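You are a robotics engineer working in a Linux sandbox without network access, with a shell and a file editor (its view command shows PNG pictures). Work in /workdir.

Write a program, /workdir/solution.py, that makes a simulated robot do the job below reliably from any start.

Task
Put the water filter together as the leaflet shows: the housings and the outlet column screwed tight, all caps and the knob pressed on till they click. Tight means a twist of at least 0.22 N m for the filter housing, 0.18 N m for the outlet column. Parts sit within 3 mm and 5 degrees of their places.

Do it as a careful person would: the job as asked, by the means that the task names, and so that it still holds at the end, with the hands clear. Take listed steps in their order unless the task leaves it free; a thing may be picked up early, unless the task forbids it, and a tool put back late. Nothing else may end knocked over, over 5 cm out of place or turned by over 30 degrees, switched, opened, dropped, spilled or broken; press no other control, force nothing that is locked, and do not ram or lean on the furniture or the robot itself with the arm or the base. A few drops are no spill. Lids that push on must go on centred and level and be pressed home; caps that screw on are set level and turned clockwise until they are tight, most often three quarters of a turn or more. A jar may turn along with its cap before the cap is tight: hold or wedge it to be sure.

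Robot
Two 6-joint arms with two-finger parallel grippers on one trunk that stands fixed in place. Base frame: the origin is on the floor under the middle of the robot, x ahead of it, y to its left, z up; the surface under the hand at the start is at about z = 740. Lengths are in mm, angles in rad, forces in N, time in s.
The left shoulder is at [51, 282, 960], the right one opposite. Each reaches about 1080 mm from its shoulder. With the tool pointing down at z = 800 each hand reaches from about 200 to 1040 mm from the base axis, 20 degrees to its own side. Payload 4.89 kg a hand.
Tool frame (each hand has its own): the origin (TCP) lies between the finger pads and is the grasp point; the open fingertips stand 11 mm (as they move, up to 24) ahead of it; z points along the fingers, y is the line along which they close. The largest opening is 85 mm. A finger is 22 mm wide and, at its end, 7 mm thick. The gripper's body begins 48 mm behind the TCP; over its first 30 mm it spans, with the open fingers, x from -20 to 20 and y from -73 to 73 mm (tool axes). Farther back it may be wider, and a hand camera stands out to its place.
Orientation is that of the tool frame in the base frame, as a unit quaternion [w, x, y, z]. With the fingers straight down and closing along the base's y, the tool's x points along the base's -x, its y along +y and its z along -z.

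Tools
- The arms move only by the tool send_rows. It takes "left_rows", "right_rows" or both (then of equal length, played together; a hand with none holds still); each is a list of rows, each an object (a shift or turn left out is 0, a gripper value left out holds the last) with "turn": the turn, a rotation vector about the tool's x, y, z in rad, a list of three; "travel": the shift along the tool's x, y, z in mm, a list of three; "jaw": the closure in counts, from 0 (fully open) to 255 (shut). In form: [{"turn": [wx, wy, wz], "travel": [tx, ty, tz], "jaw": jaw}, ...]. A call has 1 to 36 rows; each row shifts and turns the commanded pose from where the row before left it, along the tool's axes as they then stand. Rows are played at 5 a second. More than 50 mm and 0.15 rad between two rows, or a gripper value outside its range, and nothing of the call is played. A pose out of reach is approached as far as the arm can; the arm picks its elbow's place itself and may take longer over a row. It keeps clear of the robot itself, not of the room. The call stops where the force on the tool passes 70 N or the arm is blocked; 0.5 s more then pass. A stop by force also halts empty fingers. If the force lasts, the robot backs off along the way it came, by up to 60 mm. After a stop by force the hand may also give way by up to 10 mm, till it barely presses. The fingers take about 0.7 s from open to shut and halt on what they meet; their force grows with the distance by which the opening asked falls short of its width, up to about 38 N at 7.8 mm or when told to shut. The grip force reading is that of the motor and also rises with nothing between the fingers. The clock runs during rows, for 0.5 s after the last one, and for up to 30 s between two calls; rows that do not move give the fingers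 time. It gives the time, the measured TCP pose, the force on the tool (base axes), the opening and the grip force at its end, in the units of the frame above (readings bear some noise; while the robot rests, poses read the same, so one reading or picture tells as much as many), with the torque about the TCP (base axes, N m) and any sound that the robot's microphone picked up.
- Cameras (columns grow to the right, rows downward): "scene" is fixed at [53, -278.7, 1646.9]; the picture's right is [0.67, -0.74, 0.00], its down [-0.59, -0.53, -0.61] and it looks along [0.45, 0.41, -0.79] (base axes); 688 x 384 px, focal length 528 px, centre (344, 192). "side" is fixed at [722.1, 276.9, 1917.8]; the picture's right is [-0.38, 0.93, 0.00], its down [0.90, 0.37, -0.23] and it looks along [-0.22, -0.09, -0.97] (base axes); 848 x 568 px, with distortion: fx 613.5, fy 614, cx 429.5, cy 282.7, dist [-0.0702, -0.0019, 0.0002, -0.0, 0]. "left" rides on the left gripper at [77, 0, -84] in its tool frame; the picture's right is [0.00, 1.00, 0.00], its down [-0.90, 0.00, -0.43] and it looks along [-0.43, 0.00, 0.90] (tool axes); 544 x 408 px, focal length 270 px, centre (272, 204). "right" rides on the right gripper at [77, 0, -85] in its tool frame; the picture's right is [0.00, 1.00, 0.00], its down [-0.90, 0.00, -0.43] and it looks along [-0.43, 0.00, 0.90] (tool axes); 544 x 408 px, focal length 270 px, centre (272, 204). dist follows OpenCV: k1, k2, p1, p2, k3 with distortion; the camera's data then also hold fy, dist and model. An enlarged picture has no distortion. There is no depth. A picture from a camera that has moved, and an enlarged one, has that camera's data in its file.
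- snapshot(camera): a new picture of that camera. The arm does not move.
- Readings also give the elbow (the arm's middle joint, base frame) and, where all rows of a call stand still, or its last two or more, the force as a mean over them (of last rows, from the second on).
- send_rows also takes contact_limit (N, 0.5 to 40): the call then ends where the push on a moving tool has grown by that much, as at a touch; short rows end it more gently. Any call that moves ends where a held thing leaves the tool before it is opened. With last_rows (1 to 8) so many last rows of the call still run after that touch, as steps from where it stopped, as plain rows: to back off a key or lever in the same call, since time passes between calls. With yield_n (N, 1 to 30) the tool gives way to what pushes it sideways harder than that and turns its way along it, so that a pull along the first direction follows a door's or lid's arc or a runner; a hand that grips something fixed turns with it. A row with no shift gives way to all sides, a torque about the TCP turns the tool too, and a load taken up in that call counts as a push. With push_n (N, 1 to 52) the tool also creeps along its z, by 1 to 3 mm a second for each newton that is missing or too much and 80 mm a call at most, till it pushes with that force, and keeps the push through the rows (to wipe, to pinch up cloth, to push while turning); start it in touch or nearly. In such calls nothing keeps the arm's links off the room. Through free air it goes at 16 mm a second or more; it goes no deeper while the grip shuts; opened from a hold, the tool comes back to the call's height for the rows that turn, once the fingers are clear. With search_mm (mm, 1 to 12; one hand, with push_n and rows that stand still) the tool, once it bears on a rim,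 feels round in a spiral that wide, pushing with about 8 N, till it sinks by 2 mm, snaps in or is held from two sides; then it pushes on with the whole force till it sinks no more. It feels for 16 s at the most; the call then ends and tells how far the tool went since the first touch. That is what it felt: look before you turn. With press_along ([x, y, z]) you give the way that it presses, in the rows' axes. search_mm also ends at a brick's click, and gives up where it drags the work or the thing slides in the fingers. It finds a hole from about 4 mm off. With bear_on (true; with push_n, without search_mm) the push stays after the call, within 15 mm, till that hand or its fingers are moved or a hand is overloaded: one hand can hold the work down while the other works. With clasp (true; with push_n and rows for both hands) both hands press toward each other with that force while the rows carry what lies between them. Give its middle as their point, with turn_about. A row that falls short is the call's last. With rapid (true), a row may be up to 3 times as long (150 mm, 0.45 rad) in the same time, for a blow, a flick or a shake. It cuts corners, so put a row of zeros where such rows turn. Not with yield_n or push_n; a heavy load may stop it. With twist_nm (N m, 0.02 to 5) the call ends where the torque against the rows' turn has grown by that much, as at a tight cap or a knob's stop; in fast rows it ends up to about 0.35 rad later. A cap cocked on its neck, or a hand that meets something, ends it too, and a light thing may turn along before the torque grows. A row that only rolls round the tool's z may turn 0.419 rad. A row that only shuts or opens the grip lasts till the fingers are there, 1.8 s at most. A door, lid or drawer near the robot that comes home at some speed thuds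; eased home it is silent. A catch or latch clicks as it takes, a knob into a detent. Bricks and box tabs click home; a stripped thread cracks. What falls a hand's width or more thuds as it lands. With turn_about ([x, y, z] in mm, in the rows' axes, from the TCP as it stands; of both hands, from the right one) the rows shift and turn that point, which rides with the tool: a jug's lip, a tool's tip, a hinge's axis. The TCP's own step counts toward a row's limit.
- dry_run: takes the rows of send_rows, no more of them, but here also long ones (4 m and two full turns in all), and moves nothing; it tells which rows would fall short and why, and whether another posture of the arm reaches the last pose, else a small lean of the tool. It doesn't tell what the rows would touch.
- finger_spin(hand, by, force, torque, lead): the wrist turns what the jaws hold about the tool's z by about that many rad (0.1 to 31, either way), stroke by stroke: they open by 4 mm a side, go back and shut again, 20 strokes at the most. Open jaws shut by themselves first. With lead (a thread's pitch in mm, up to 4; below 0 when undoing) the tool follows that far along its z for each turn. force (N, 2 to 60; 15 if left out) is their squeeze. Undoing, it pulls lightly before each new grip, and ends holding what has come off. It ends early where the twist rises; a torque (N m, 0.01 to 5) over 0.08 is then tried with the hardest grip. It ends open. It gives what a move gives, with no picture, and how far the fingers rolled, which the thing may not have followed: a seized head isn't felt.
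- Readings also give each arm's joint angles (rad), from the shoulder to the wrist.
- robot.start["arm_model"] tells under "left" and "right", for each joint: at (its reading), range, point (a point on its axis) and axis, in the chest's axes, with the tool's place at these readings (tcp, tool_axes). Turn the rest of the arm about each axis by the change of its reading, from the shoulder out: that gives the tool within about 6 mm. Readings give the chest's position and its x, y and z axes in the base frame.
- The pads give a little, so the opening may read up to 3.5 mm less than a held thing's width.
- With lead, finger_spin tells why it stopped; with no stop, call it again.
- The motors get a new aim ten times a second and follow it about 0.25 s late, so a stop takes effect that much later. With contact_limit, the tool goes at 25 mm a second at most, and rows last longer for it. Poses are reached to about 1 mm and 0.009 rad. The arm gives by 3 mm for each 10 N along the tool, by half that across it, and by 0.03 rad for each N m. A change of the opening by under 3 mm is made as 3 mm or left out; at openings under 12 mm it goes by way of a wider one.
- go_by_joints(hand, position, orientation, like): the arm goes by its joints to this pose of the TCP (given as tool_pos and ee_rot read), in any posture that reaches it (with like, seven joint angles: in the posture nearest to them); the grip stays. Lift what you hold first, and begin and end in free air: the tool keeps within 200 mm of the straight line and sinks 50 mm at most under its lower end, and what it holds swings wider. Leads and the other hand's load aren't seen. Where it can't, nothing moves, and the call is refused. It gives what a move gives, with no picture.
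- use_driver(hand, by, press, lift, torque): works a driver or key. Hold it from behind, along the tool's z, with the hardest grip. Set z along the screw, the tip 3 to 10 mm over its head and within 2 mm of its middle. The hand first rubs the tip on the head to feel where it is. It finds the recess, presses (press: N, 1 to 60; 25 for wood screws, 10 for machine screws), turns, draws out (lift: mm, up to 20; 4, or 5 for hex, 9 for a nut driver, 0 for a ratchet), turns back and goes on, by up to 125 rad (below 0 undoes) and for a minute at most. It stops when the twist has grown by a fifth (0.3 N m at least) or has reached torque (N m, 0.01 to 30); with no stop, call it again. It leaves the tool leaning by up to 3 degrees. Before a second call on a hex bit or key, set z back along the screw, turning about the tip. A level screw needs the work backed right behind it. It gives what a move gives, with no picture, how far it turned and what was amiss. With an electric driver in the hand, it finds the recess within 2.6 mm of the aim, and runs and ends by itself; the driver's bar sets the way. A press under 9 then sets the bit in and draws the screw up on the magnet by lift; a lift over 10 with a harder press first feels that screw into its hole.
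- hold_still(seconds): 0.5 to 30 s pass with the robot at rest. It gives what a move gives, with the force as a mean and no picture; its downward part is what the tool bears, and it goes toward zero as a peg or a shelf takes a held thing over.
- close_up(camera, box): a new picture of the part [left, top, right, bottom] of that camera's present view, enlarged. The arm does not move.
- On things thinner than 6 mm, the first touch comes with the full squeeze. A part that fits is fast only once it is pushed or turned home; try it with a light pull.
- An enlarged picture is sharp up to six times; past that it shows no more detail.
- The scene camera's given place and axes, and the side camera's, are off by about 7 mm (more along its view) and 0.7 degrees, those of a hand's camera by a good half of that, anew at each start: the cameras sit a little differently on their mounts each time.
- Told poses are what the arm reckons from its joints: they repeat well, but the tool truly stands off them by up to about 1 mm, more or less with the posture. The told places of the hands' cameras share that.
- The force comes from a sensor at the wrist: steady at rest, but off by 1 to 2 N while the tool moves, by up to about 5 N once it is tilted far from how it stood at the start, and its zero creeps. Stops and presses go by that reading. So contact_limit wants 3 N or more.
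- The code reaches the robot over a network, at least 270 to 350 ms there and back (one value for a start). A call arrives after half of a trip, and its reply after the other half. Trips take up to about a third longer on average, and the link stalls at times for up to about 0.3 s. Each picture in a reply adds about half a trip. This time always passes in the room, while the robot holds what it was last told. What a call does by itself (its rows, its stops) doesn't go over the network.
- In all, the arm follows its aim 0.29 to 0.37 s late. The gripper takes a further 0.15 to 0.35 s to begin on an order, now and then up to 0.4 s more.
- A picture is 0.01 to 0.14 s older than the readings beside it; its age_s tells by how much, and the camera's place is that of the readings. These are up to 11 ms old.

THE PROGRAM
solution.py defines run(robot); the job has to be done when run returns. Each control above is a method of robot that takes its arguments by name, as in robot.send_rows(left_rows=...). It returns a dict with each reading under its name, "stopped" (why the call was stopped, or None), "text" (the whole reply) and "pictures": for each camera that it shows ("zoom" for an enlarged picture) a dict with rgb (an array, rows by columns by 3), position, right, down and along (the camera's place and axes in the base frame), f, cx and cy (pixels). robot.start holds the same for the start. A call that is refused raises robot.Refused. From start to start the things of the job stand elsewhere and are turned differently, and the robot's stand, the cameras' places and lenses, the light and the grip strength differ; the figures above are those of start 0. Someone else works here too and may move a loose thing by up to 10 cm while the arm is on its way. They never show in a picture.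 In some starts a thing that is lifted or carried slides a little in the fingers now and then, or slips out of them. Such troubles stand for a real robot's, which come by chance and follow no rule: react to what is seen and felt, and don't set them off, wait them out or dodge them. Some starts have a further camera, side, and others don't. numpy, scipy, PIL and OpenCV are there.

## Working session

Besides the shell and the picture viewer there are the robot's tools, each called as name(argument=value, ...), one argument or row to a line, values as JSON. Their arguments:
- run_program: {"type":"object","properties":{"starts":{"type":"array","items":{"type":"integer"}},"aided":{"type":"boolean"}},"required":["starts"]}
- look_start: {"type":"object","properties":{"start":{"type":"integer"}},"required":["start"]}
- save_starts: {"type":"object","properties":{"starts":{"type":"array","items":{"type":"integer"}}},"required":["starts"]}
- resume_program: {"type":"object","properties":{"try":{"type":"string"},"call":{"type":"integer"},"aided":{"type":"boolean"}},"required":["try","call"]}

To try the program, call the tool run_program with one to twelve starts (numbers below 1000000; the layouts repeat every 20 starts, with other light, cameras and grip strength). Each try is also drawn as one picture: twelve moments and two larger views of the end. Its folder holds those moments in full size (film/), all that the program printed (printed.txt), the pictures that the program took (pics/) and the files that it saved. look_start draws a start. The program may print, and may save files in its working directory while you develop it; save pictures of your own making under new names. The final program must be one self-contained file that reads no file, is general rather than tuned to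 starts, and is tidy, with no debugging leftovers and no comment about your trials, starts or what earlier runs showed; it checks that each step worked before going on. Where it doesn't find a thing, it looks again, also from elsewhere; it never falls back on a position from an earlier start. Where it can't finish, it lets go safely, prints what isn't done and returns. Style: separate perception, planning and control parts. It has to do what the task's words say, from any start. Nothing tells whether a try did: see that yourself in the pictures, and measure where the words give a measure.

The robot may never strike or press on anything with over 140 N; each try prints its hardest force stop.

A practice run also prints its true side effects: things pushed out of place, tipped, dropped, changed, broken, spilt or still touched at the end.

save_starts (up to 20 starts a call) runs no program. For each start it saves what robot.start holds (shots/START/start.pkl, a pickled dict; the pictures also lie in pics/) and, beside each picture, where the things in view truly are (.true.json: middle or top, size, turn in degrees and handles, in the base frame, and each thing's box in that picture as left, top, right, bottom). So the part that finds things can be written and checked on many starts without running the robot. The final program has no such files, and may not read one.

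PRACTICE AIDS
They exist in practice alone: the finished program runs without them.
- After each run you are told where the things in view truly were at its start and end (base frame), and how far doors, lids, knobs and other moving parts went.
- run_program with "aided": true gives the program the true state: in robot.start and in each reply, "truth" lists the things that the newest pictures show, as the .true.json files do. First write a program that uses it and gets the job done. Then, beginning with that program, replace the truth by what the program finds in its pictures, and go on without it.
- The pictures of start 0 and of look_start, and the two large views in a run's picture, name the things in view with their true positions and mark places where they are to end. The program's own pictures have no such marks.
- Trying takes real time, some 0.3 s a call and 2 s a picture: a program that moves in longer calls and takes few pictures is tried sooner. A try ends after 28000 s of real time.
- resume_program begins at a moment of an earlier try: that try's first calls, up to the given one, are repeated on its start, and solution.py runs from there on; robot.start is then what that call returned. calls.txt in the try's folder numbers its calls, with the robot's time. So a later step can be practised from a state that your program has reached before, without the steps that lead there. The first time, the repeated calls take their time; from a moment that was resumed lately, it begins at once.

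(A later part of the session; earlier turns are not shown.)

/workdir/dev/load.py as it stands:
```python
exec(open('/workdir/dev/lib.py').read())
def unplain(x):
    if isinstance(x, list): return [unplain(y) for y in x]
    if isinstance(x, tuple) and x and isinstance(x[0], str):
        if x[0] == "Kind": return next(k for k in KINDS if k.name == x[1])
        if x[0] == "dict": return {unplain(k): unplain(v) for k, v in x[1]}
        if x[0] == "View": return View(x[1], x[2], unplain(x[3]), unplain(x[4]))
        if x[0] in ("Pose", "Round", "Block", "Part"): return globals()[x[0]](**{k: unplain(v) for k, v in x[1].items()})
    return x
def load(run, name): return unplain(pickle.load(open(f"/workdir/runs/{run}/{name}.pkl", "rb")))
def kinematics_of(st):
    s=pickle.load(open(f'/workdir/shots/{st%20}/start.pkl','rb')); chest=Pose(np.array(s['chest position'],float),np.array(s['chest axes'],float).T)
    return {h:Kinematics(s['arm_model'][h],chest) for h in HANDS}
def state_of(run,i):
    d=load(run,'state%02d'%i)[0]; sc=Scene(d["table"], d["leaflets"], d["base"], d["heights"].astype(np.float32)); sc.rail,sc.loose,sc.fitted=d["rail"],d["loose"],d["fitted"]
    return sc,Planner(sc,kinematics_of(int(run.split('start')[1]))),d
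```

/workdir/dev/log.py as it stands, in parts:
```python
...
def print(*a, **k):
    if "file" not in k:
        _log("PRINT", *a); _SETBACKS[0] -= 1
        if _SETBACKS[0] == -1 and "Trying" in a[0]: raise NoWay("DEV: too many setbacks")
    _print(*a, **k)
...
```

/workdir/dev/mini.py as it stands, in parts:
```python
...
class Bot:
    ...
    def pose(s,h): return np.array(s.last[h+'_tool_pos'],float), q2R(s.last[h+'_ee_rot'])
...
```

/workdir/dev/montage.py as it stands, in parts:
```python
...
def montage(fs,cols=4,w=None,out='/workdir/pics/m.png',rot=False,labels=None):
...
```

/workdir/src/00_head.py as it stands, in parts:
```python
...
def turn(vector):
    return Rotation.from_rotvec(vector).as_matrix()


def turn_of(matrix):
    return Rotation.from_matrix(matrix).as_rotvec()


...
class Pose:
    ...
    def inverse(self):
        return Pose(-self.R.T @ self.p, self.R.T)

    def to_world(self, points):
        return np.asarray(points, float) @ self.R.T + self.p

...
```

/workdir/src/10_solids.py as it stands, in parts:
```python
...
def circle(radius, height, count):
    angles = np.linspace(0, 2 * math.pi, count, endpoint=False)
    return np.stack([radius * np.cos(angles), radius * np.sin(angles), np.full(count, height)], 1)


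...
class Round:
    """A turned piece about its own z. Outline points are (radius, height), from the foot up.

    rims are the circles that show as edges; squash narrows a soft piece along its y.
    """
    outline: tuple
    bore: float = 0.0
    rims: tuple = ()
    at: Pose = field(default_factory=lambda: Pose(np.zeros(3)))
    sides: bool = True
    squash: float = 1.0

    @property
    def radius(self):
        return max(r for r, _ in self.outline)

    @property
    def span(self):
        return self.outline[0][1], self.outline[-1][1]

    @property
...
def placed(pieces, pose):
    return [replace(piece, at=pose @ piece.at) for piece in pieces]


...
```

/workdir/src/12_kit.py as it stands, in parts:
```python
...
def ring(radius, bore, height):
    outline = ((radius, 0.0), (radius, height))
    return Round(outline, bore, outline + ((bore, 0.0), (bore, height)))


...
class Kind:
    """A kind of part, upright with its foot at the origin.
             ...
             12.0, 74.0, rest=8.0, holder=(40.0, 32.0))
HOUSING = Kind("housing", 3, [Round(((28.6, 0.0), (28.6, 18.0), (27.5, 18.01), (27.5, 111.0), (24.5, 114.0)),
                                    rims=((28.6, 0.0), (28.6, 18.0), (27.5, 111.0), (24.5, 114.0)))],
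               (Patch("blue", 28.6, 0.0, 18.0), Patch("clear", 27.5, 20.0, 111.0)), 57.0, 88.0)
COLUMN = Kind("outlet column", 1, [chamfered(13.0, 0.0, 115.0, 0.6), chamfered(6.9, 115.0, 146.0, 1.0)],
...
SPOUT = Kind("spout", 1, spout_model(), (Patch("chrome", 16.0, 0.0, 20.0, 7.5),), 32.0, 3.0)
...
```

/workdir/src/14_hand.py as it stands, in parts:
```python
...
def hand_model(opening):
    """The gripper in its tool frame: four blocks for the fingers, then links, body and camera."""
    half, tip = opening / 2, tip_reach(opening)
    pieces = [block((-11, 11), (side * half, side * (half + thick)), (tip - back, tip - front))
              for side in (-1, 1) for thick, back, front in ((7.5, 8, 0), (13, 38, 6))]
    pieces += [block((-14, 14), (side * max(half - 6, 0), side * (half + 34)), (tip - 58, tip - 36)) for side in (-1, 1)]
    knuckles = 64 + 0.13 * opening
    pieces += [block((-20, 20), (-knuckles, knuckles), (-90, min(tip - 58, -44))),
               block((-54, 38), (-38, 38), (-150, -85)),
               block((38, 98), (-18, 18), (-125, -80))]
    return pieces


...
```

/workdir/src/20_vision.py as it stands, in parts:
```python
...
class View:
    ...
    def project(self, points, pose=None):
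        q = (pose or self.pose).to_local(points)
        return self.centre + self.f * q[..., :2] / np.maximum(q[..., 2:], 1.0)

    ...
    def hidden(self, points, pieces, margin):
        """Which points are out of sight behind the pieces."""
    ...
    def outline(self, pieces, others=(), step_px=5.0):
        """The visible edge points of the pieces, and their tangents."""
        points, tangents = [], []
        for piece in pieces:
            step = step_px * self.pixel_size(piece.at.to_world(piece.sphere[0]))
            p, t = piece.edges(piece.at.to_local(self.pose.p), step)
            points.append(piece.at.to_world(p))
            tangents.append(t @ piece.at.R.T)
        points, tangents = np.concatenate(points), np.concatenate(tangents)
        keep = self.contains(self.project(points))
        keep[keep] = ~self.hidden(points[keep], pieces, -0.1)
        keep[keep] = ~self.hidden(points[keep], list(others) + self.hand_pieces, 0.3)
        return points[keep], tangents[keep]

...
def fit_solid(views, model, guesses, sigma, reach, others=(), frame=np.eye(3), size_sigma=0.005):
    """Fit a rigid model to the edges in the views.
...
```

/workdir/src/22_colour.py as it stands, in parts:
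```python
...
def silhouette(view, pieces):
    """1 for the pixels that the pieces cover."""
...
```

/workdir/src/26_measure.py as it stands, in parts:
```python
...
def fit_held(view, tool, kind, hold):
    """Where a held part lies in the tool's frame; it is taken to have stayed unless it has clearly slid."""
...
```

```bash
cd /workdir; grep -v "find \|calibrated" runs/024_start1/log.txt | cut -c1-230 | tail -60
```

```text
c259 t505    held  v032 d [ 0.27 -0.18 -0.3 ] turn [-0.35  0.06 -0.  ] sup 0.81 scale 1.006
c260 t505    guide v033 d [-0.1  -0.42  0.36] alone [0.09 0.04 0.03] sup 0.45 scale 1.010
c264 t513    insert True foot 122.8 rest 126.0
c265 t517       send_rows {'push_n': 36.0} {'heard': 'snap'} [576.3, 299.2, 884.4] F [-5.2, 2.1, 37.2] open 28.5
c269 t526       send_rows {'contact_limit': 5.0} {'stopped': 'touch'} [574.4, 299.7, 901.3] F [0.2, 0.2, 0.7] open 0.0
c270 t527    press -0.7 0.0 snap
c270 t527 ==== STEP 11 retainer cap real 842 cpu 47 rss 427
c270 t527 retainer cap -14.0 left  [ 648. -227.  767.] -15/0 49.0 -> [580. 214. 889.] -15/0 cost 1.2 real 844
c272 t535    sight v034 [ 647.92 -225.9   740.01] d [0.38 0.95 0.05] dyaw 0.0 sup 0.77 scale 1.002
c276 t544    take True 28.8 31.9
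c278 t548    held  v035 d [ 0.35 -0.11  0.12] turn [0.05 0.27 0.  ] sup 0.77 scale 1.001
c279 t548    guide v036 d [-0.18  0.38 -0.16] alone [-0.1   0.04  0.22] sup 0.47 scale 0.995
c287 t561    insert True foot 123.6 rest 126.0
c288 t564       send_rows {'push_n': 36.0} {'heard': 'snap'} [581.0, 213.6, 884.5] F [-6.6, 1.4, 35.9] open 28.8
c292 t573       send_rows {'contact_limit': 5.0} {'stopped': 'touch'} [580.7, 213.7, 901.5] F [-0.6, 0.3, 0.8] open 0.0
c293 t575    press -0.5 0.0 snap
c293 t575 ==== STEP 12 retainer cap real 949 cpu 51 rss 427
c293 t575 retainer cap 72.0 left  [ 424. -202.  767.] -90/-20 49.0 -> [581. 129. 888.] -15/-20 cost 3.6 real 951
c295 t581    sight v037 [ 423.99 -204.04  740.16] d [ 0.23  1.88 -0.09] dyaw -0.0 sup 0.76 scale 0.997
c299 t590    take True 28.8 32.1
c301 t593    held  v038 d [ 0.28 -0.02  0.45] turn [-0.38 -0.06  0.  ] sup 0.75 scale 0.999
c302 t593    guide v039 d [-0.24  0.1  -0.06] alone [-0.07 -0.02  0.2 ] sup 0.64 scale 0.999
c309 t605    insert True foot 123.2 rest 126.0
c310 t608       send_rows {'push_n': 36.0} {'heard': 'snap'} [581.9, 129.2, 886.7] F [-0.2, 3.4, 36.4] open 28.8
c314 t617       send_rows {'contact_limit': 5.0} {'stopped': 'touch'} [585.4, 128.0, 901.2] F [0.3, 0.4, 0.7] open 0.0
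c315 t619    press -0.8 0.0 snap
c315 t619 ==== STEP 13 housing real 1051 cpu 55 rss 427
c315 t619 housing -100.0 left STAGE [530. 518. 774.] 102/35 77.0 -> [535. 465. 834.] 0/-55 cost 1.4 real 1054
c317 t629    sight v040 [549.44 426.64 769.  ] d [-0.87  0.19  0.04] dyaw -0.1 sup 0.62 scale 1.002
c321 t638    take True 56.1 31.6
c322 t642       send_rows {} {'stopped': 'stopped in row 5 (left hand): the held thing left the tool; the commanded pose is now the measured one', 'heard': 'thud'} [526.4, 514.4, 921.4] F [0.9, -1.4, -1.5] open 33.5
c322 t642 PRINT Trying again: the left arm was held up: stopped in row 5 (left hand): the held thing left the tool; the commanded pose is now the measured one.
c323 t644 housing -100.0 left STAGE [459. 439. 772.] 12/45 77.0 -> [432. 427. 836.] 45/-45 cost 0.0 real 1093
c325 t649    sight v041 [365.63 417.79 768.48] d [ 0.28 -0.89  0.11] dyaw 0.8 sup 0.60 scale 1.005
c329 t658    take True 56.7 31.5
c331 t662    held  v042 d [ 1.75  0.94 -0.26] turn [-0.31  0.54  0.  ] sup 0.59 scale 1.001
c334 t668       send_rows {'contact_limit': 5.0} {'stopped': 'touch'} [433.0, 427.3, 836.6] F [2.4, 0.1, -0.5] open 56.7
c336 t672 housing -100.0 left  [436. 431. 848.] 30/0 77.0 -> [574. 300. 885.] 0/0 cost 0.0 real 1133
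c338 t674    sight v043 [436.27 431.13 740.71] d [0.76 0.44 0.18] dyaw 0.0 sup 0.43 scale 1.008
c342 t683    take True 56.4 31.4
c344 t688    held  v044 d [ 1.22  0.45 -0.3 ] turn [-0.23  0.03 -0.  ] sup 0.47 scale 1.000
c345 t688    guide v045 d [ 0.72  0.11 -0.  ] alone [0. 0. 0.] sup 0.68 scale 1.000
c350 t700       send_rows {'contact_limit': 7.0} {'stopped': 'touch'} [574.9, 299.9, 891.7] F [-0.9, -0.2, -0.7] open 56.4
c350 t700    insert True foot 44.0 rest 43.4
c351 t768       finger_spin {'hand': 'left', 'by': 20.215465770925622, 'force': 25, 'torque': 0.36, 'lead': 2.3} {'fingers rolled': '18.326', 'strokes': '7'} [575.2, 299.7, 887.4] F [-0.1, 0.1, -0.8] open 70.4
c352 t792       finger_spin {'hand': 'left', 'by': 5.0, 'force': 25, 'torque': 0.36, 'lead': 2.3} {'stopped': 'the twist at the wrist rose to the torque asked for', 'fingers rolled': '0.489', 'strokes': '2'} [574.9, 299.6, 887.5] 
c355 t799       send_rows {'contact_limit': 5.0} {'stopped': 'touch'} [575.4, 300.3, 914.9] F [-0.2, 0.0, 0.2] open 0.0
c356 t801    press -0.2 0.0 
c356 t801 ==== STEP 14 housing real 1471 cpu 67 rss 427
c356 t801 housing -14.0 left STAGE [684. 511. 775.] -31/-0 77.0 -> [606. 500. 774.] 0/0 cost 0.1 real 1472
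c358 t806    sight v046 [613.01 543.55 768.99] d [  4.78 -12.74   0.01] dyaw -0.9 sup 0.06 scale 1.000
c358 t806 PRINT Trying again: the housing is not where it was.
c364 t814 housing -14.0 left STAGE [727. 581. 774.] -32/-0 77.0 -> [606. 500. 774.] 0/0 cost 0.1 real 1493
c366 t823    sight v047 [650.95 626.76 769.  ] d [-0.9  -0.63  0.22] dyaw -0.0 sup 0.58 scale 1.008
c370 t832    take True 56.7 32.0
c372 t834    held  v048 d [-0.88 -0.19 -1.35] turn [ 0.01  0.44 -0.  ] sup 0.54 scale 1.000
c374 t838       send_rows {'contact_limit': 8.0} {'stopped': 'touch'} [605.4, 498.5, 820.1] F [0.5, 0.6, -1.6] open 56.1
c375 t839 PRINT Trying again: something is in the way of the housing.
c375 t839 PRINT Stopped: DEV: too many setbacks. Not fitted: housing, housing, outlet washer, outlet column, spout, knob.
c376 t839    held  v049 d [ -1.33   1.27 -12.01] turn [0.07 6.27 0.  ] sup 0.30 scale 1.000
```

```bash
cd /workdir; grep -v "find \|calibrated" runs/024_start6/log.txt | cut -c1-230 | tail -70
```

```text
c111 t213 PRINT Trying again: the left arm was held up: stopped in row 1 (left hand): the held thing left the tool; the commanded pose is now the measured one.
c113 t218       send_rows {'contact_limit': 5.0} {'stopped': 'touch'} [515.2, 258.4, 797.3] F [-0.2, -0.8, 1.5] open 51.6
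c114 t221       send_rows {'push_n': 12.0} {} [515.2, 258.9, 796.5] F [-3.4, 0.1, 13.7] open 52.8
c115 t223       send_rows {} {'stopped': 'stopped in row 1 (left hand): the held thing left the tool; the commanded pose is now the measured one'} [515.3, 258.7, 797.8] F [-0.1, -0.3, 0.2] open 51.6
c115 t223 PRINT Trying again: the left arm was held up: stopped in row 1 (left hand): the held thing left the tool; the commanded pose is now the measured one.
c117 t228       send_rows {'contact_limit': 5.0} {'stopped': 'touch'} [515.2, 259.0, 797.3] F [0.1, -0.8, 1.8] open 51.6
c118 t231       send_rows {'push_n': 12.0} {} [515.2, 259.2, 796.8] F [-3.4, -0.1, 13.9] open 52.8
c119 t232       send_rows {} {'stopped': 'stopped in row 1 (left hand): the held thing left the tool; the commanded pose is now the measured one'} [515.0, 258.8, 798.3] F [0.3, -0.1, 0.5] open 51.6
c119 t232 PRINT Trying again: the left arm was held up: stopped in row 1 (left hand): the held thing left the tool; the commanded pose is now the measured one.
c121 t237       send_rows {'contact_limit': 5.0} {'stopped': 'touch'} [515.5, 258.5, 797.2] F [0.1, 0.0, 1.0] open 51.6
c122 t240       send_rows {'push_n': 12.0} {} [515.5, 258.8, 796.7] F [-2.3, 0.2, 11.0] open 52.4
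c124 t243       send_rows {'contact_limit': 5.0} {'stopped': 'touch'} [515.4, 258.8, 797.1] F [0.3, -0.2, 1.1] open 51.6
c125 t244    press -0.5 12.0 
c125 t244 ==== STEP 3 seal real 395 cpu 26 rss 423
c125 t244 seal 72.0 left  [412. 306. 782.] 0/0 20.4 -> [522. 198. 798.] -15/0 cost 1.9 real 396
c127 t248    sight v010 [412.42 279.14 755.6 ] d [ 0.09 -0.4   0.15] dyaw 0.0 sup 0.90 scale 1.006
c131 t256    take True 6.8 25.6
c133 t258    held  v011 d [-0.4   0.12 -0.58] turn [ 1.09 -0.53 -0.31] sup 0.87 scale 1.003
c134 t258    guide v012 d [ 0.07  0.28 -0.11] alone [0. 0. 0.] sup 0.65 scale 0.998
c138 t266       send_rows {'contact_limit': 7.0} {'stopped': 'touch'} [521.3, 197.3, 813.2] F [0.1, -0.5, 1.0] open 6.5
c138 t266    insert True foot 47.5 rest 47.0
c144 t276       send_rows {'contact_limit': 5.0} {'stopped': 'touch'} [515.0, 172.7, 797.1] F [0.1, -0.3, 1.5] open 52.0
c145 t280       send_rows {'push_n': 12.0} {} [515.1, 172.6, 796.8] F [-5.3, 0.9, 11.8] open 52.0
c147 t283       send_rows {'contact_limit': 5.0} {'stopped': 'touch'} [516.1, 172.7, 797.4] F [0.0, -0.6, 0.9] open 51.1
c148 t285    press -0.2 12.0 
c148 t285 ==== STEP 4 riser pipe real 451 cpu 28 rss 423
c148 t285 riser pipe -100.0 left  [541.   5. 846.] -15/0 32.0 -> [515. 345. 872.] 15/0 cost 0.0 real 452
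c150 t289    sight v013 [540.35   3.36 747.8 ] d [-0.22 -1.82  0.11] dyaw 0.0 sup 0.61 scale 1.005
c155 t298    take True 12.0 25.7
c157 t301    held  v014 d [-0.34 -0.02 -0.39] turn [-0.33 -0.45  0.  ] sup 0.75 scale 1.010
c158 t301    guide v015 d [-0.23 -0.01 -0.01] alone [0. 0. 0.] sup 0.63 scale 1.000
c166 t315       send_rows {'contact_limit': 7.0} {'stopped': 'touch'} [515.5, 345.4, 871.8] F [0.4, 0.4, 1.1] open 12.0
c166 t315    insert True foot 34.4 rest 34.0
c168 t318 ==== STEP 5 riser pipe real 491 cpu 29 rss 423
c168 t318 riser pipe -14.0 left  [501. -18. 847.] -15/0 32.0 -> [515. 259. 872.] 0/0 cost 0.0 real 492
c170 t321    sight v016 [501.29 -18.64 748.31] d [ 0.16 -0.33  0.05] dyaw 0.0 sup 0.64 scale 1.002
c175 t331    take True 12.0 25.5
c177 t334    held  v017 d [-0.53 -0.46 -0.36] turn [-0.3  -0.48  0.  ] sup 0.67 scale 1.008
c178 t334    guide v018 d [0.18 0.04 0.01] alone [0. 0. 0.] sup 0.68 scale 1.000
c182 t343       send_rows {'contact_limit': 7.0} {'stopped': 'touch'} [515.5, 260.2, 872.7] F [0.0, -0.4, 0.8] open 12.0
c182 t343    insert True foot 34.6 rest 34.0
c184 t346 ==== STEP 6 riser pipe real 531 cpu 30 rss 423
c184 t346 riser pipe 72.0 left  [463. -41. 847.] -30/0 32.0 -> [515. 173. 872.] -15/0 cost 0.0 real 531
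c186 t349    sight v019 [461.89 -40.97 748.59] d [-0.66  0.18  0.06] dyaw -0.0 sup 0.67 scale 1.003
c192 t359    take True 12.0 25.7
c194 t362    held  v020 d [ 0.94 -0.75 -3.79] turn [-0.16 -1.41  0.  ] sup 0.62 scale 1.002
c195 t362    guide v021 d [-0.08  0.12 -0.02] alone [0. 0. 0.] sup 0.70 scale 0.999
c203 t376       send_rows {'contact_limit': 7.0} {'stopped': 'touch'} [518.3, 172.5, 873.2] F [-0.1, 0.2, 0.5] open 12.0
c204 t378       send_rows {'push_n': 14.0} {} [519.2, 172.1, 872.8] F [-2.5, 0.6, 14.9] open 12.0
c204 t378    insert False foot 38.3 rest 34.0
c207 t382    held  v022 d [ 1.44  0.14 -0.35] turn [0.05 1.21 0.  ] sup 0.61 scale 0.998
c208 t382    guide v023 d [ 0.26 -0.08 -0.  ] alone [0. 0. 0.] sup 0.70 scale 1.000
c216 t394       send_rows {'contact_limit': 7.0} {'stopped': 'touch'} [517.2, 173.5, 886.0] F [-0.5, 0.1, 0.2] open 12.0
c217 t398       send_rows {'push_n': 14.0} {} [518.1, 173.0, 872.8] F [-1.2, -0.4, 13.3] open 12.0
c217 t398    insert False foot 38.6 rest 34.0
c220 t401    held  v024 d [ 1.81 -0.29 -0.01] turn [ 0.21  0.91 -0.  ] sup 0.64 scale 1.003
c221 t401    guide v025 d [-0.2  -0.03 -0.01] alone [0. 0. 0.] sup 0.71 scale 1.000
c225 t409       send_rows {'contact_limit': 7.0} {'stopped': 'touch'} [517.9, 172.7, 885.9] F [-0.2, -0.5, 0.1] open 11.5
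c226 t412       send_rows {'push_n': 14.0} {} [518.3, 172.5, 872.7] F [-2.3, 0.1, 12.7] open 11.5
c226 t412    insert False foot 38.5 rest 34.0
c229 t415    held  v026 d [ 0.16 -0.09 -0.87] turn [0.15 0.33 0.  ] sup 0.62 scale 1.007
c230 t415    guide v027 d [0.06 0.34 0.06] alone [0. 0. 0.] sup 0.70 scale 1.002
c233 t423       send_rows {'contact_limit': 7.0} {'stopped': 'touch'} [517.5, 173.0, 873.0] F [-0.3, -1.2, 1.6] open 11.5
c234 t425       send_rows {'push_n': 14.0} {} [517.7, 172.8, 872.8] F [-0.9, -0.9, 12.7] open 11.5
c234 t425    insert False foot 39.4 rest 34.0
c235 t427 PRINT Trying again: the riser pipe does not go on.
c235 t427 PRINT Stopped: DEV: too many setbacks. Not fitted: riser pipe, sediment cartridge, carbon cartridge, resin cartridge, retainer cap, retainer cap, retainer cap, housing, housing, housing, outlet washer, outlet column, spo
c236 t427    held  v028 d [ 0.97 -0.17  0.1 ] turn [-0.03  0.48 -0.  ] sup 0.65 scale 1.000
c238 t430    held  v029 d [ 0.25 -0.06  0.51] turn [-0.04  0.43  0.  ] sup 0.74 scale 0.987
c241 t436       send_rows {'contact_limit': 5.0} {'stopped': 'touch'} [613.2, 10.3, 838.5] F [0.0, -0.4, 1.2] open 11.5
```

```bash
cd /workdir; cat dev/lib.py | head -40; cat dev/montage.py; grep -h "out of reach" runs/024_start[47]/all.txt | cut -c1-330 | head -6; grep -v "find \|calibrated" runs/024_start10/log.txt | cut -c1-200 | tail -32
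```

```text
import glob,pickle,sys,os,time
for _f in sorted(glob.glob('/workdir/src/[0-8]*.py')): exec(compile(open(_f).read(),_f,'exec'))
sys.path[:0]=['/workdir/dev','/workdir']
from montage import montage
np.set_printoptions(precision=2,suppress=True,linewidth=160)
NOFIX=Pose(np.zeros(3))
def draw(view,pieces,others=(),scale=1,color=(255,0,255),img=None,step=5):
    im=cv2.resize(view.rgb,None,fx=scale,fy=scale,interpolation=cv2.INTER_CUBIC) if img is None else img
    p,t=view.outline(pieces,others,step)
    for u in view.project(p):
        cv2.circle(im,tuple(np.round(((u+.5)*scale-.5)*16).astype(int).tolist()),10,color,-1,cv2.LINE_AA,4)
    return im
import sys,math
from PIL import Image, ImageDraw
def montage(fs,cols=4,w=None,out='/workdir/pics/m.png',rot=False,labels=None):
    ims=[(Image.open(f) if isinstance(f,str) else Image.fromarray(f)).convert('RGB') for f in fs]
    w=w or ims[0].width; h=int(ims[0].height*w/ims[0].width)
    o=Image.new('RGB',(w*cols,h*math.ceil(len(ims)/cols)))
    for k,im in enumerate(ims):
        im=im.resize((w,int(im.height*w/im.width)),Image.LANCZOS)
        if rot: im=im.rotate(180)
        lab=labels[k] if labels else (fs[k].split('/')[-1][:-4] if isinstance(fs[k],str) else str(k))
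        ImageDraw.Draw(im).text((3,3),lab,fill=(255,255,0))
        o.paste(im,((k%cols)*w,(k//cols)*h))
    o.save(out)
if __name__=='__main__':
    a=sys.argv[1:]
    montage(a[3:],int(a[0]),int(a[1]),rot=a[2]=='r')
c194 t344.0 real 547 send_rows right 20 {} aim [218.1  354.72 856.7 ] at [237.9, 180.7, 905.9] F [-0.3, -0.8, 0.6] T [0.12, -0.06, 0.02] open 60.4 0.1 {'right hand out of reach, approached as far as the arm can': 'row 16 (row 16: the arm would meet the other arm; short by 7.0 mm and 0.0 rad)'}
c195 t345.8 real 551 send_rows right 5 {} aim [218.1  354.72 856.7 ] at [238.9, 182.7, 905.8] F [0.0, -2.1, 0.7] T [0.28, -0.01, 0.01] open 60.4 0.0 {'right hand out of reach, approached as far as the arm can': 'row 1 (row 1: the arm would meet the other arm; short by 35.0 mm and 0.035 rad)'}
c196 t347.5 real 553 send_rows right 5 {} aim [218.1  354.72 856.7 ] at [238.9, 182.7, 905.8] F [0.3, -1.8, 1.0] T [0.25, 0.03, 0.01] open 60.4 0.0 {'right hand out of reach, approached as far as the arm can': 'row 1 (row 1: the arm would meet the other arm; short by 36.0 mm and 0.035 rad)'}
c197 t349.4 real 557 send_rows right 5 {} aim [218.1  354.72 856.7 ] at [238.9, 182.7, 905.8] F [0.1, -1.7, 0.7] T [0.23, -0.01, 0.0] open 60.4 0.0 {'right hand out of reach, approached as far as the arm can': 'row 1 (row 1: the arm would meet the other arm; short by 36.0 mm and 0.035 rad)'}
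c198 t351.2 real 560 send_rows right 5 {} aim [218.1  354.72 856.7 ] at [238.9, 182.7, 905.8] F [0.2, -2.1, 0.7] T [0.29, 0.01, 0.02] open 60.4 0.1 {'right hand out of reach, approached as far as the arm can': 'row 1 (row 1: the arm would meet the other arm; short by 36.0 mm and 0.035 rad)'}
c109 t214.2 real 343 send_rows right 30 {} aim [276.06 390.73 829.74] at [307.8, 335.1, 848.0] F [0.0, 0.2, 0.7] T [-0.02, 0.0, -0.02] open 20.9 0.0 {'right hand out of reach, approached as far as the arm can': 'row 29 (row 29: the arm would meet the other arm; short by 31.0 mm and 0.017 rad)'}
c342 t640       send_rows {'contact_limit': 5.0} {'stopped': 'touch'} [516.6, 177.7, 900.8] F [-0.1, -0.6, 1.0] open 0.0
c343 t641    press -1.2 0.0 snap
c343 t641 ==== STEP 13 housing real 1146 cpu 50 rss 430
c343 t641 housing -100.0 left STAGE [490. 502. 774.] -55/35 77.0 -> [433. 496. 834.] 60/-55 cost 1.4 real 1146
c346 t649    sight v041 [436.15 579.58 769.04] d [-0.3   0.56  0.13] dyaw 0.9 sup 0.52 scale 1.005
c350 t658    take True 57.0 39.5
c352 t664    held  v042 d [ 0.81 -0.21  0.01] turn [ 0.09 -0.94 -0.  ] sup 0.57 scale 1.000
c355 t670       send_rows {'contact_limit': 5.0} {'stopped': 'touch'} [433.0, 497.9, 834.0] F [-0.2, -0.8, 1.2] open 56.2
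c357 t674 housing -100.0 left  [435. 501. 848.] 30/0 77.0 -> [542. 348. 885.] 0/0 cost 0.0 real 1196
c359 t677    sight v043 [434.7  501.81 740.39] d [-0.06  1.13  0.12] dyaw -0.0 sup 0.33 scale 1.005
c363 t686    take True 55.9 39.9
c365 t690    held  v044 d [1.11 0.62 0.16] turn [-0.16  0.72 -0.  ] sup 0.44 scale 1.000
c366 t690    guide v045 d [ 0.01  2.04 -0.32] alone [0. 0. 0.] sup 0.51 scale 0.984
c374 t705       send_rows {'contact_limit': 7.0} {'stopped': 'touch'} [542.1, 350.0, 901.2] F [-0.1, 0.3, 0.6] open 55.9
c374 t705    insert False foot 53.5 rest 43.4
c377 t709    held  v046 d [ 1.55 -1.7  -0.06] turn [ 0.58  0.81 -0.  ] sup 0.38 scale 1.000
c378 t709    guide v047 d [-0.58  2.4   0.14] alone [0. 0. 0.] sup 0.46 scale 1.007
c380 t717       send_rows {'contact_limit': 8.0} {'stopped': 'touch'} [541.8, 354.0, 901.1] F [0.2, -0.3, 0.5] open 55.9
c380 t717    insert False foot 53.4 rest 43.4
c383 t721    held  v048 d [-0.71  0.96  2.14] turn [-0.06 -2.82  0.  ] sup 0.34 scale 1.001
c384 t721    guide v049 d [ 0.06 -0.09  0.24] alone [0. 0. 0.] sup 0.53 scale 1.011
c388 t732       send_rows {'contact_limit': 7.0} {'stopped': 'touch'} [547.1, 352.7, 901.8] F [0.0, 0.0, 1.4] open 55.9
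c388 t732    insert False foot 52.1 rest 43.4
c391 t736    held  v050 d [ 0.46 -0.32 -0.04] turn [ 0.1   0.22 -0.  ] sup 0.34 scale 1.000
c392 t736    guide v051 d [ 0.43 -1.04 -0.17] alone [0. 0. 0.] sup 0.46 scale 0.992
c400 t751       send_rows {'contact_limit': 7.0} {'stopped': 'touch'} [546.6, 352.2, 901.9] F [0.0, -0.2, 1.1] open 55.9
c400 t751    insert False foot 52.2 rest 43.4
c401 t753 PRINT Trying again: the housing does not go on.
c401 t753 PRINT Stopped: DEV: too many setbacks. Not fitted: housing, housing, housing, outlet washer, outlet column, spout, knob.
c402 t753    held  v052 d [ 0.25 -0.01  0.04] turn [ 0.07  0.09 -0.  ] sup 0.36 scale 1.000
c404 t758    held  v053 d [-0.31 -1.44 -0.65] turn [ 0.53  0.25 -0.  ] sup 0.38 scale 1.000
c407 t765       send_rows {'contact_limit': 5.0} {'stopped': 'touch'} [403.3, 467.9, 848.4] F [0.3, 0.1, 0.2] open 55.9
```

```bash
cd /workdir; python3 dev/montage.py 4 400 n runs/024_start10/v043*.jpg runs/024_start10/v044*.jpg runs/024_start10/v045*.jpg runs/024_start10/v046*.jpg runs/024_start1/v043*.jpg runs/024_start1/v044*.jpg runs/024_start1/v045*.jpg runs/024_start1/v042*.jpg; cp pics/m.png pics/m1.png
```

```text
(no output)
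```

View /workdir/pics/m1.png

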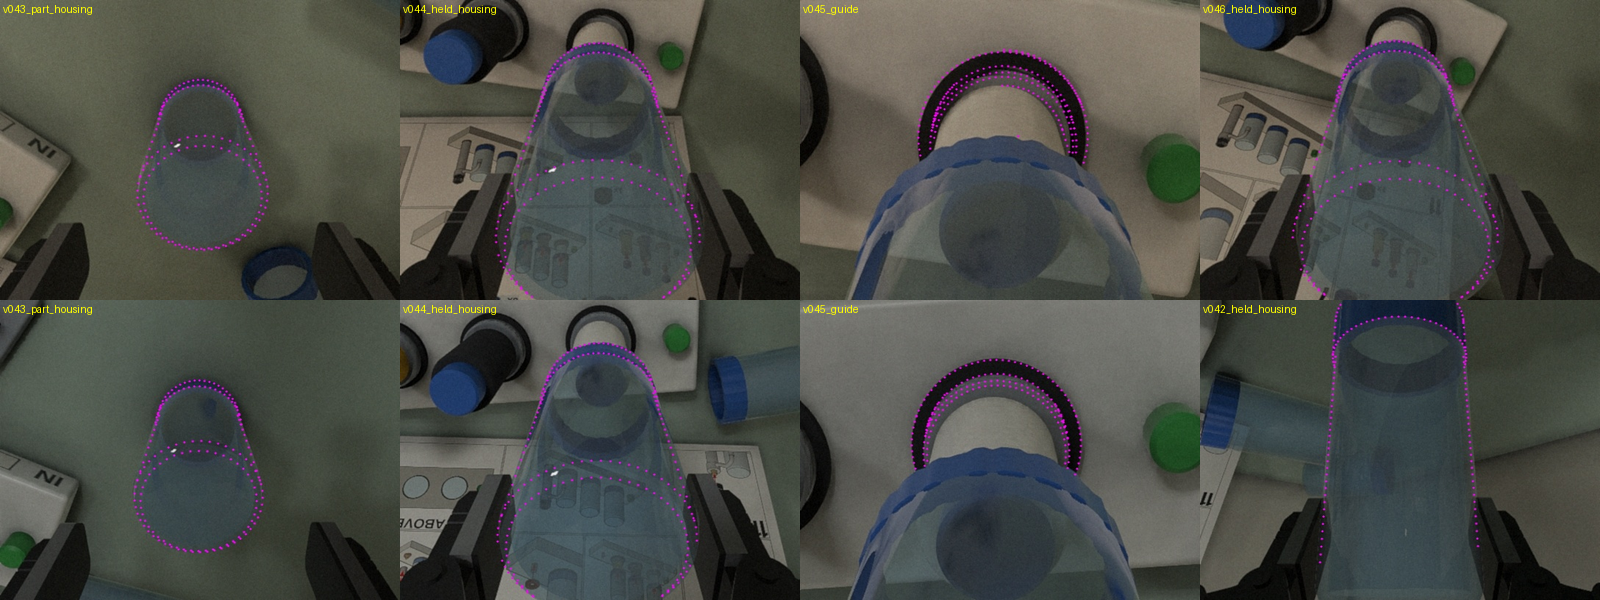

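```bash
cd /workdir; cat > dev/h1.py <<'EOF'
exec(open('/workdir/dev/load.py').read())
ims=[]
for run,n in (('024_start1','v044'),('024_start10','v044')):
    view,tool,kind,hold=load(run,n)
    fit=fit_held(view,tool,kind,hold); P=tool@fit.pose
    im=cv2.resize(np.clip(view.rgb*2.0,0,255).astype(np.uint8),None,fx=3,fy=3,interpolation=cv2.INTER_CUBIC)
    for r,h,c in ((28.6,0,(255,0,255)),(28.6,18,(255,255,0)),(24.5,0,(0,255,0)),(24.5,18,(255,0,0))):
        for u in view.project(P.to_world(circle(r,h,40))):
            cv2.circle(im,tuple(np.round((u+.5)*3-.5).astype(int).tolist()),2,c,-1)
    ims.append(im[100:760,450:1180])
Image=__import__('PIL.Image').Image
Image.fromarray(np.hstack(ims)).save('/workdir/pics/m.png')
EOF
python3 dev/h1.py
```

```text
(no output)
```

View /workdir/pics/m.png

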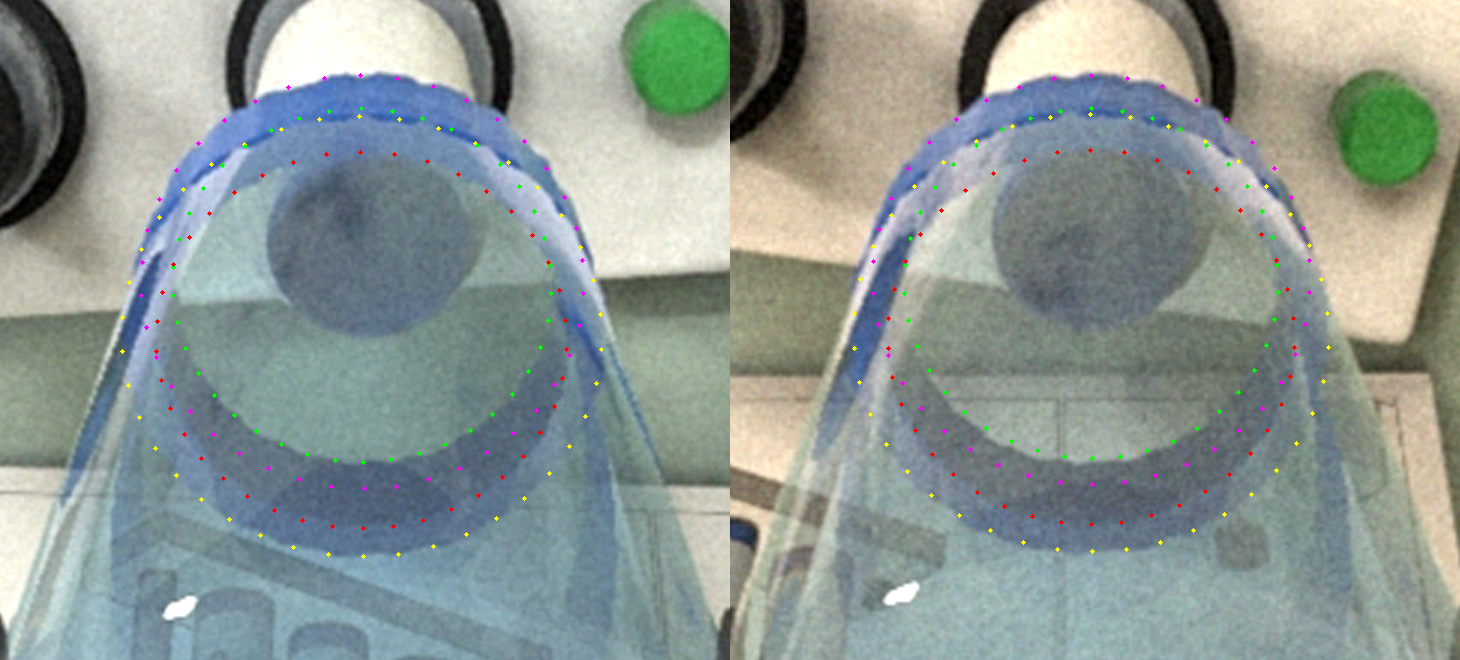

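```bash
cd /workdir; cat > dev/h2.py <<'EOF'
exec(open('/workdir/dev/load.py').read())
ims=[]
for run,n in (('024_start6','v014'),('024_start6','v020'),('024_start1','v035'),('024_start1','v044')):
    view,tool,kind,hold=load(run,n)
    im=np.clip(view.rgb*1.8,0,255).astype(np.uint8).copy()
    for i,p in enumerate(view.hand_pieces):
        m=silhouette(view,[p]); cs,_=cv2.findContours(m,cv2.RETR_LIST,cv2.CHAIN_APPROX_SIMPLE)
        cv2.drawContours(im,cs,-1,[(255,0,0),(255,128,0),(255,0,0),(255,128,0),(0,255,0),(0,255,0),(0,255,255)][i],1)
    ims.append(im)
montage(ims,2,544)
EOF
python3 dev/h2.py
```

```text
(no output)
```

View /workdir/pics/m.png

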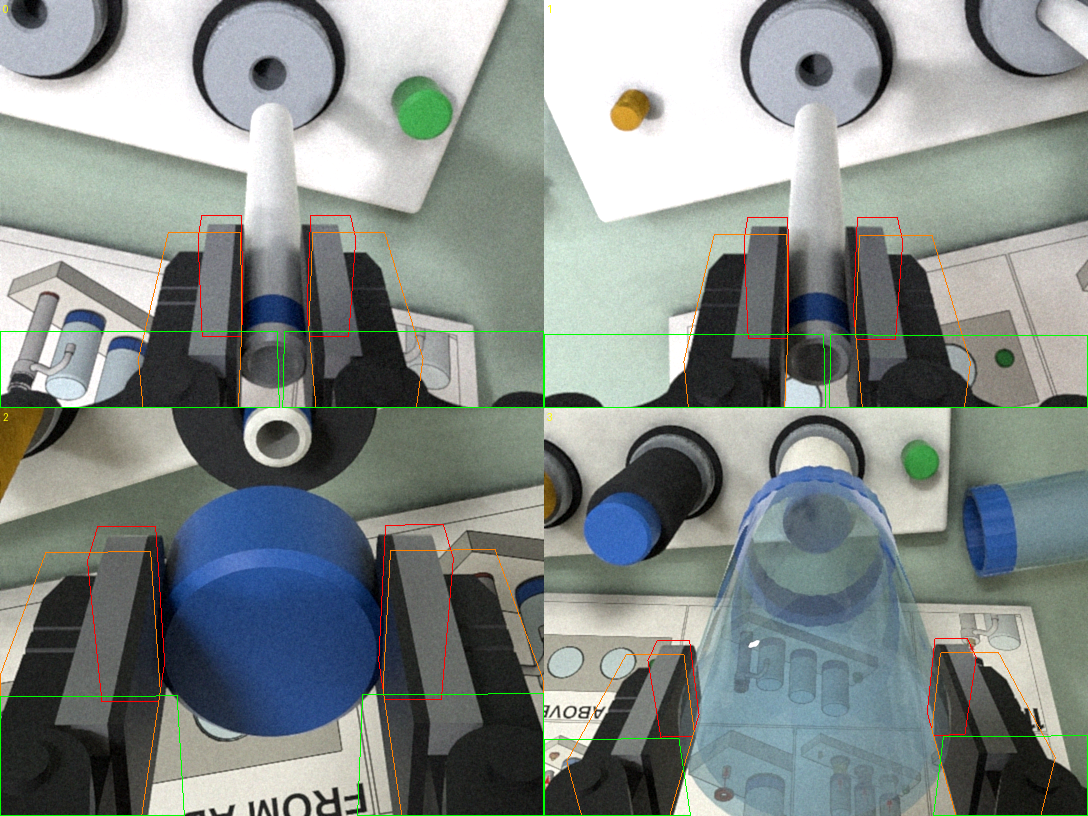

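```bash
cd /workdir; python3 - <<'EOF'
import re
def sub(f,a,b,n=1):
    s=open(f).read(); assert s.count(a)>=1,(f,a); open(f,'w').write(s.replace(a,b) if n==0 else s.replace(a,b,n))
sub('src/14_hand.py',"(side * max(half - 6, 0), side * (half + 34))","(side * half, side * (half + 34))")
sub('src/10_solids.py','''    rims are the circles that show as edges; squash narrows a soft piece along its y.
''','''    rims are the circles that show as edges; squash narrows a soft piece along its y; a clear piece
    hides nothing of its own part.
''')
sub('src/10_solids.py',"    squash: float = 1.0\n","    squash: float = 1.0\n    clear: bool = False\n")
sub('src/20_vision.py',"~self.hidden(points[keep], pieces, -0.1)","~self.hidden(points[keep], [piece for piece in pieces if not piece.clear], -0.1)")
sub('src/12_kit.py','''HOUSING = Kind("housing", 3, [Round(((28.6, 0.0), (28.6, 18.0), (27.5, 18.01), (27.5, 111.0), (24.5, 114.0)),
                                    rims=((28.6, 0.0), (28.6, 18.0), (27.5, 111.0), (24.5, 114.0)))],
''','''HOUSING = Kind("housing", 3, [ring(28.4, 24.7, 18.0), Round(((27.5, 18.0), (27.5, 111.0), (24.5, 114.0)),
                                                            rims=((26.8, 113.0),), clear=True)],
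''')
EOF
cat > dev/h3.py <<'EOF'
exec(open('/workdir/dev/load.py').read())
from multiprocessing import Pool
def job(f):
    run,n=f.split('/')[-2],f.split('/')[-1][:4]
    view,tool,kind,hold=load(run,n)
    view.hand_pieces=placed(hand_model(kind.width-kind.squash+1)[:7],tool)
    model = placed(kind.model, hold)
    if kind.squash: model = [replace(piece, squash=1 - kind.squash / kind.width) for piece in model]
    droop = 0.08 if kind.aside else 0.006
    twist = 0.1 if kind is SPOUT else 0.04 if kind.aside else 0.0
    size_sigma = 0.03 if kind.squash else 0.005
    fit = fit_solid([view], model, [tool], (0.4, 0.4, 0.5, droop, 0.015, twist), 3.0, (), tool.R, size_sigma)
    guesses = [tool @ Pose(np.zeros(3), turn((0.0, tilt, 0.0))) for tilt in (0.0, -0.1, 0.1, -0.22, 0.22)]
    slid = fit_solid([view], model, guesses, (2.5, 0.6, 5.0, droop, 0.1, twist), 10.0, (), tool.R, size_sigma)
    out=[]
    for F in (fit,slid):
        h=tool.inverse()@F.pose@hold
        out.append((h.p-hold.p,np.degrees(turn_of(h.R@hold.R.T)),F.support))
    return kind.name,run,n,out
fs=sorted(f for f in glob.glob('/workdir/runs/02[2-9]_*/v*held*.jpg') if any(k in f for k in sys.argv[1:]) or len(sys.argv)==1)
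with Pool(4) as p: R=p.map(job,fs)
pickle.dump(R,open('/tmp/h3.pkl','wb'))
for k in sorted({r[0] for r in R}):
    S=[r for r in R if r[0]==k]
    a=np.array([np.r_[r[3][0][0],r[3][0][1],r[3][0][2],r[3][1][2]] for r in S])
    print(k,len(S),'median',np.median(a,0),'sd',a[:,:6].std(0),'minsup %.2f'%a[:,6].min())
    for r in S:
        (d,t,s),(d2,t2,s2)=r[3]
        if s2>s+0.03 or np.linalg.norm(d)>1.6 or s<0.45: print('    ',r[1],r[2],d,t,'%.2f |'%s,d2,t2,'%.2f'%s2)
EOF
nproc; time python3 dev/h3.py
```

```text
2
carbon cartridge 4 median [-0.24  0.38  0.09  0.13 -0.22  0.    0.62  0.63] sd [0.06 0.37 0.13 0.19 0.09 0.  ] minsup 0.56
housing 25 median [ 0.4   0.41 -0.11  0.01  0.08 -0.    0.57  0.57] sd [0.67 0.83 0.59 0.28 0.34 0.  ] minsup 0.13
     023_start0 v047 [-1.35  0.32 -1.54] [ 0.39 -0.42  0.  ] 0.67 | [-1.86  0.3  -1.08] [ 0.41 -0.44  0.  ] 0.67
     023_start2 v043 [ 0.23  0.79 -0.08] [-0.12  0.08  0.  ] 0.64 | [ 0.44  0.73 -0.7 ] [-0.07 -0.36 -0.  ] 0.68
     023_start2 v055 [1.51 0.6  0.45] [-0.21  0.39 -0.  ] 0.62 | [1.64 0.6  0.17] [-0.21  0.26 -0.  ] 0.62
     024_start1 v042 [ 1.57  0.93 -0.42] [-0.32  0.49  0.  ] 0.52 | [ 1.59  0.96 -0.36] [-0.15  0.06 -0.  ] 0.54
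     024_start1 v044 [1.03 0.67 0.46] [-0.15  0.23  0.  ] 0.45 | [1.12 0.63 0.19] [-0.06 -0.24 -0.  ] 0.48
     024_start1 v048 [-0.65 -0.2  -2.02] [ 0.04  0.85 -0.  ] 0.43 | [-1.34 -0.22 -1.62] [ 0.01 -0.73 -0.  ] 0.47
     024_start1 v049 [-0.26 -0.11  0.59] [ 0.01 -0.67  0.  ] 0.13 | [-2.69  1.51 -9.78] [-0.1   4.17 -0.  ] 0.27
     024_start10 v042 [ 0.9  -0.15  0.12] [ 0.03 -0.2  -0.  ] 0.41 | [ 0.91 -0.07  0.11] [-0.04 -0.89 -0.  ] 0.42
     024_start10 v044 [0.74 0.4  0.42] [ 0.26  0.07 -0.  ] 0.44 | [ 0.96  0.52 -0.14] [ 0.33 -0.41  0.  ] 0.49
     024_start10 v046 [ 1.56 -1.82 -0.34] [ 0.73  0.8  -0.  ] 0.38 | [ 1.95 -1.81 -1.23] [ 0.69  0.84 -0.  ] 0.38
     024_start10 v048 [ 0.15 -0.27 -0.58] [0.22 0.14 0.  ] 0.40 | [ 0.64 -0.26 -1.7 ] [0.22 0.15 0.  ] 0.39
     024_start10 v050 [ 0.52 -1.59 -0.63] [ 0.71  0.29 -0.  ] 0.37 | [ 2.06 -1.35 -4.9 ] [0.23 3.15 0.01] 0.39
     024_start10 v052 [ 0.12 -0.41 -0.53] [ 0.22  0.04 -0.  ] 0.36 | [ 1.89 -1.08 -4.63] [0.2  2.85 0.01] 0.40
     024_start10 v053 [-0.3  -1.23 -0.61] [0.39 0.19 0.  ] 0.35 | [ 0.03 -1.17 -1.5 ] [ 0.34  0.58 -0.  ] 0.38
inlet cap 37 median [-0.08  0.32  0.13 -0.38 -0.18  0.    0.7   0.7 ] sd [0.48 0.51 0.58 0.7  0.84 0.  ] minsup 0.41
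     022_start0 v005 [-0.34  0.56  0.15] [ 0.05 -0.1   0.  ] 0.43 | [-0.87  0.32  0.02] [-1.47 -6.23  0.07] 0.67
     022_start0 v011 [-0.38 -0.15  0.87] [-0.38 -1.29  0.  ] 0.48 | [-1.09 -0.11  0.81] [-1.15 -5.3   0.06] 0.66
     022_start0 v017 [0.25 0.97 0.77] [-0.33  0.3   0.  ] 0.43 | [-0.52  0.3   1.21] [-1.08 -4.63  0.05] 0.62
     022_start0 v023 [-1.72 -0.23  0.09] [-1.1  -2.83  0.  ] 0.60 | [-2.4  -0.23 -0.08] [-1.13 -4.81  0.06] 0.62
     022_start0 v026 [-0.16  0.24  0.59] [-0.34 -0.43 -0.  ] 0.58 | [-0.59  0.61  0.8 ] [-1.38 -1.04  0.  ] 0.63
     022_start0 v029 [ 0.04 -0.15  1.12] [-0.98 -2.56 -0.  ] 0.52 | [-0.23 -0.09  0.86] [-1.24 -3.96  0.06] 0.57
     022_start0 v038 [-0.12  0.2   0.56] [-0.39 -0.49  0.  ] 0.59 | [-0.27  0.53  0.41] [-1.28 -1.01  0.  ] 0.63
     022_start0 v047 [-0.16  0.19  0.96] [-0.94 -1.86 -0.  ] 0.50 | [-0.58  0.26  0.82] [-1.4  -3.72  0.07] 0.61
     023_start3 v002 [ 0.07 -0.46 -1.5 ] [-0.15  0.88  0.  ] 0.41 | [ 2.65 -0.45 -2.65] [-0.18 12.2  -0.02] 0.52
     024_start1 v002 [-0.95  0.19 -1.58] [-0.1  -0.31 -0.  ] 0.64 | [-0.45  0.2  -2.23] [-0.12 -0.31 -0.  ] 0.64
knob 1 median [-0.35  0.35 -0.49 -0.2   0.05 -0.    0.77  0.77] sd [0. 0. 0. 0. 0. 0.] minsup 0.77
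outlet column 2 median [ 0.43  0.69 -0.29 -0.05  0.16  0.    0.76  0.76] sd [0.22 0.15 0.33 0.2  0.   0.  ] minsup 0.70
outlet washer 2 median [ 0.12  0.8   0.04 -0.04  0.15  0.    0.58  0.58] sd [0.15 0.24 0.42 0.12 0.54 0.  ] minsup 0.49
resin cartridge 4 median [ 0.08  0.48  0.16  0.05 -0.24  0.    0.64  0.65] sd [0.53 0.18 0.52 0.14 0.05 0.  ] minsup 0.62
retainer cap 12 median [ 0.    0.24 -0.3  -0.1   0.07  0.    0.8   0.8 ] sd [0.53 0.35 0.7  0.21 0.17 0.  ] minsup 0.71
     024_start10 v033 [-1.28  0.27 -2.52] [-0.12  0.16  0.  ] 0.77 | [-0.64  0.27 -3.35] [-0.13  0.24  0.  ] 0.77
riser pipe 23 median [-0.4  -0.02 -0.13  0.02 -0.24 -0.    0.72  0.71] sd [0.71 0.36 0.25 0.15 0.47 0.  ] minsup 0.50
     024_start10 v017 [-0.74  0.22 -0.34] [ 0.03 -0.41  0.  ] 0.72 | [-0.38  0.22 -1.08] [ 0.05 -0.51  0.  ] 0.75
     024_start4 v014 [-0.24  0.11 -0.05] [-0.16 -0.44  0.  ] 0.76 | [ 0.44  0.11 -1.43] [-0.2  -0.63  0.  ] 0.83
     024_start6 v020 [-0.53 -0.84  0.21] [ 0.02 -0.42  0.  ] 0.53 | [-0.6  -0.76  0.68] [-0.21 -0.23  0.  ] 0.61
     024_start6 v022 [ 1.56  0.17 -0.17] [-0.08  1.37  0.  ] 0.54 | [0.18 0.15 3.34] [-0.02  2.17  0.  ] 0.61
     024_start6 v024 [ 1.81 -0.22 -0.05] [ 0.02  0.93 -0.  ] 0.51 | [ 0.42 -0.33  4.45] [0.1  2.29 0.  ] 0.61
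seal 33 median [-0.02  0.63 -0.46  0.34 -0.39  0.3   0.87  0.87] sd [0.68 0.7  0.55 0.9  1.58 1.75] minsup 0.40
     023_start2 v008 [-0.25  1.59 -0.94] [ 0.58 -1.13  0.45] 0.77 | [ 0.48  1.82 -2.22] [ 0.58 -1.18  0.19] 0.76
     023_start2 v011 [-0.62  0.45 -1.55] [ 1.97 -1.19 -0.24] 0.77 | [-0.01  0.65 -2.65] [ 1.94 -1.34  0.12] 0.77
     023_start3 v009 [-2.2  -0.45 -0.71] [ 0.66 -2.11 -2.37] 0.45 | [-3.16 -0.24 -2.64] [ -0.65 -10.17   0.47] 0.62
     023_start3 v016 [-1.01 -1.42 -1.83] [ 1.61  4.62 -5.45] 0.74 | [-0.13 -0.79 -3.38] [ 1.2   4.99 -0.68] 0.74
     023_start3 v018 [-0.3  -1.19 -2.2 ] [ 4.32  2.4  -2.03] 0.65 | [ 0.47 -0.12 -0.76] [ 1.36  6.41 -0.86] 0.59
     024_start10 v011 [-0.02  1.66 -0.37] [ 0.05 -0.63  0.48] 0.87 | [ 0.42  1.84 -1.1 ] [ 0.09 -0.58  0.14] 0.87
     024_start5 v011 [ 1.14  0.87 -0.77] [1.28 1.78 0.62] 0.92 | [ 1.47  0.98 -1.28] [1.34 1.93 0.06] 0.93
     024_start8 v005 [-0.86  1.02 -0.4 ] [ 0.34 -0.31 -1.44] 0.40 | [-0.27  1.3  -1.62] [ 1.36  8.05 -1.41] 0.81
sediment cartridge 4 median [-0.24  0.68  0.01  0.   -0.14 -0.    0.61  0.61] sd [0.23 0.23 0.14 0.08 0.09 0.  ] minsup 0.51
spout 1 median [-0.05  0.32  0.1  -0.06 -0.37 -0.39  0.81  0.81] sd [0. 0. 0. 0. 0. 0.] minsup 0.81
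real	0m30.374s
user	0m55.778s
sys	0m2.955s
```

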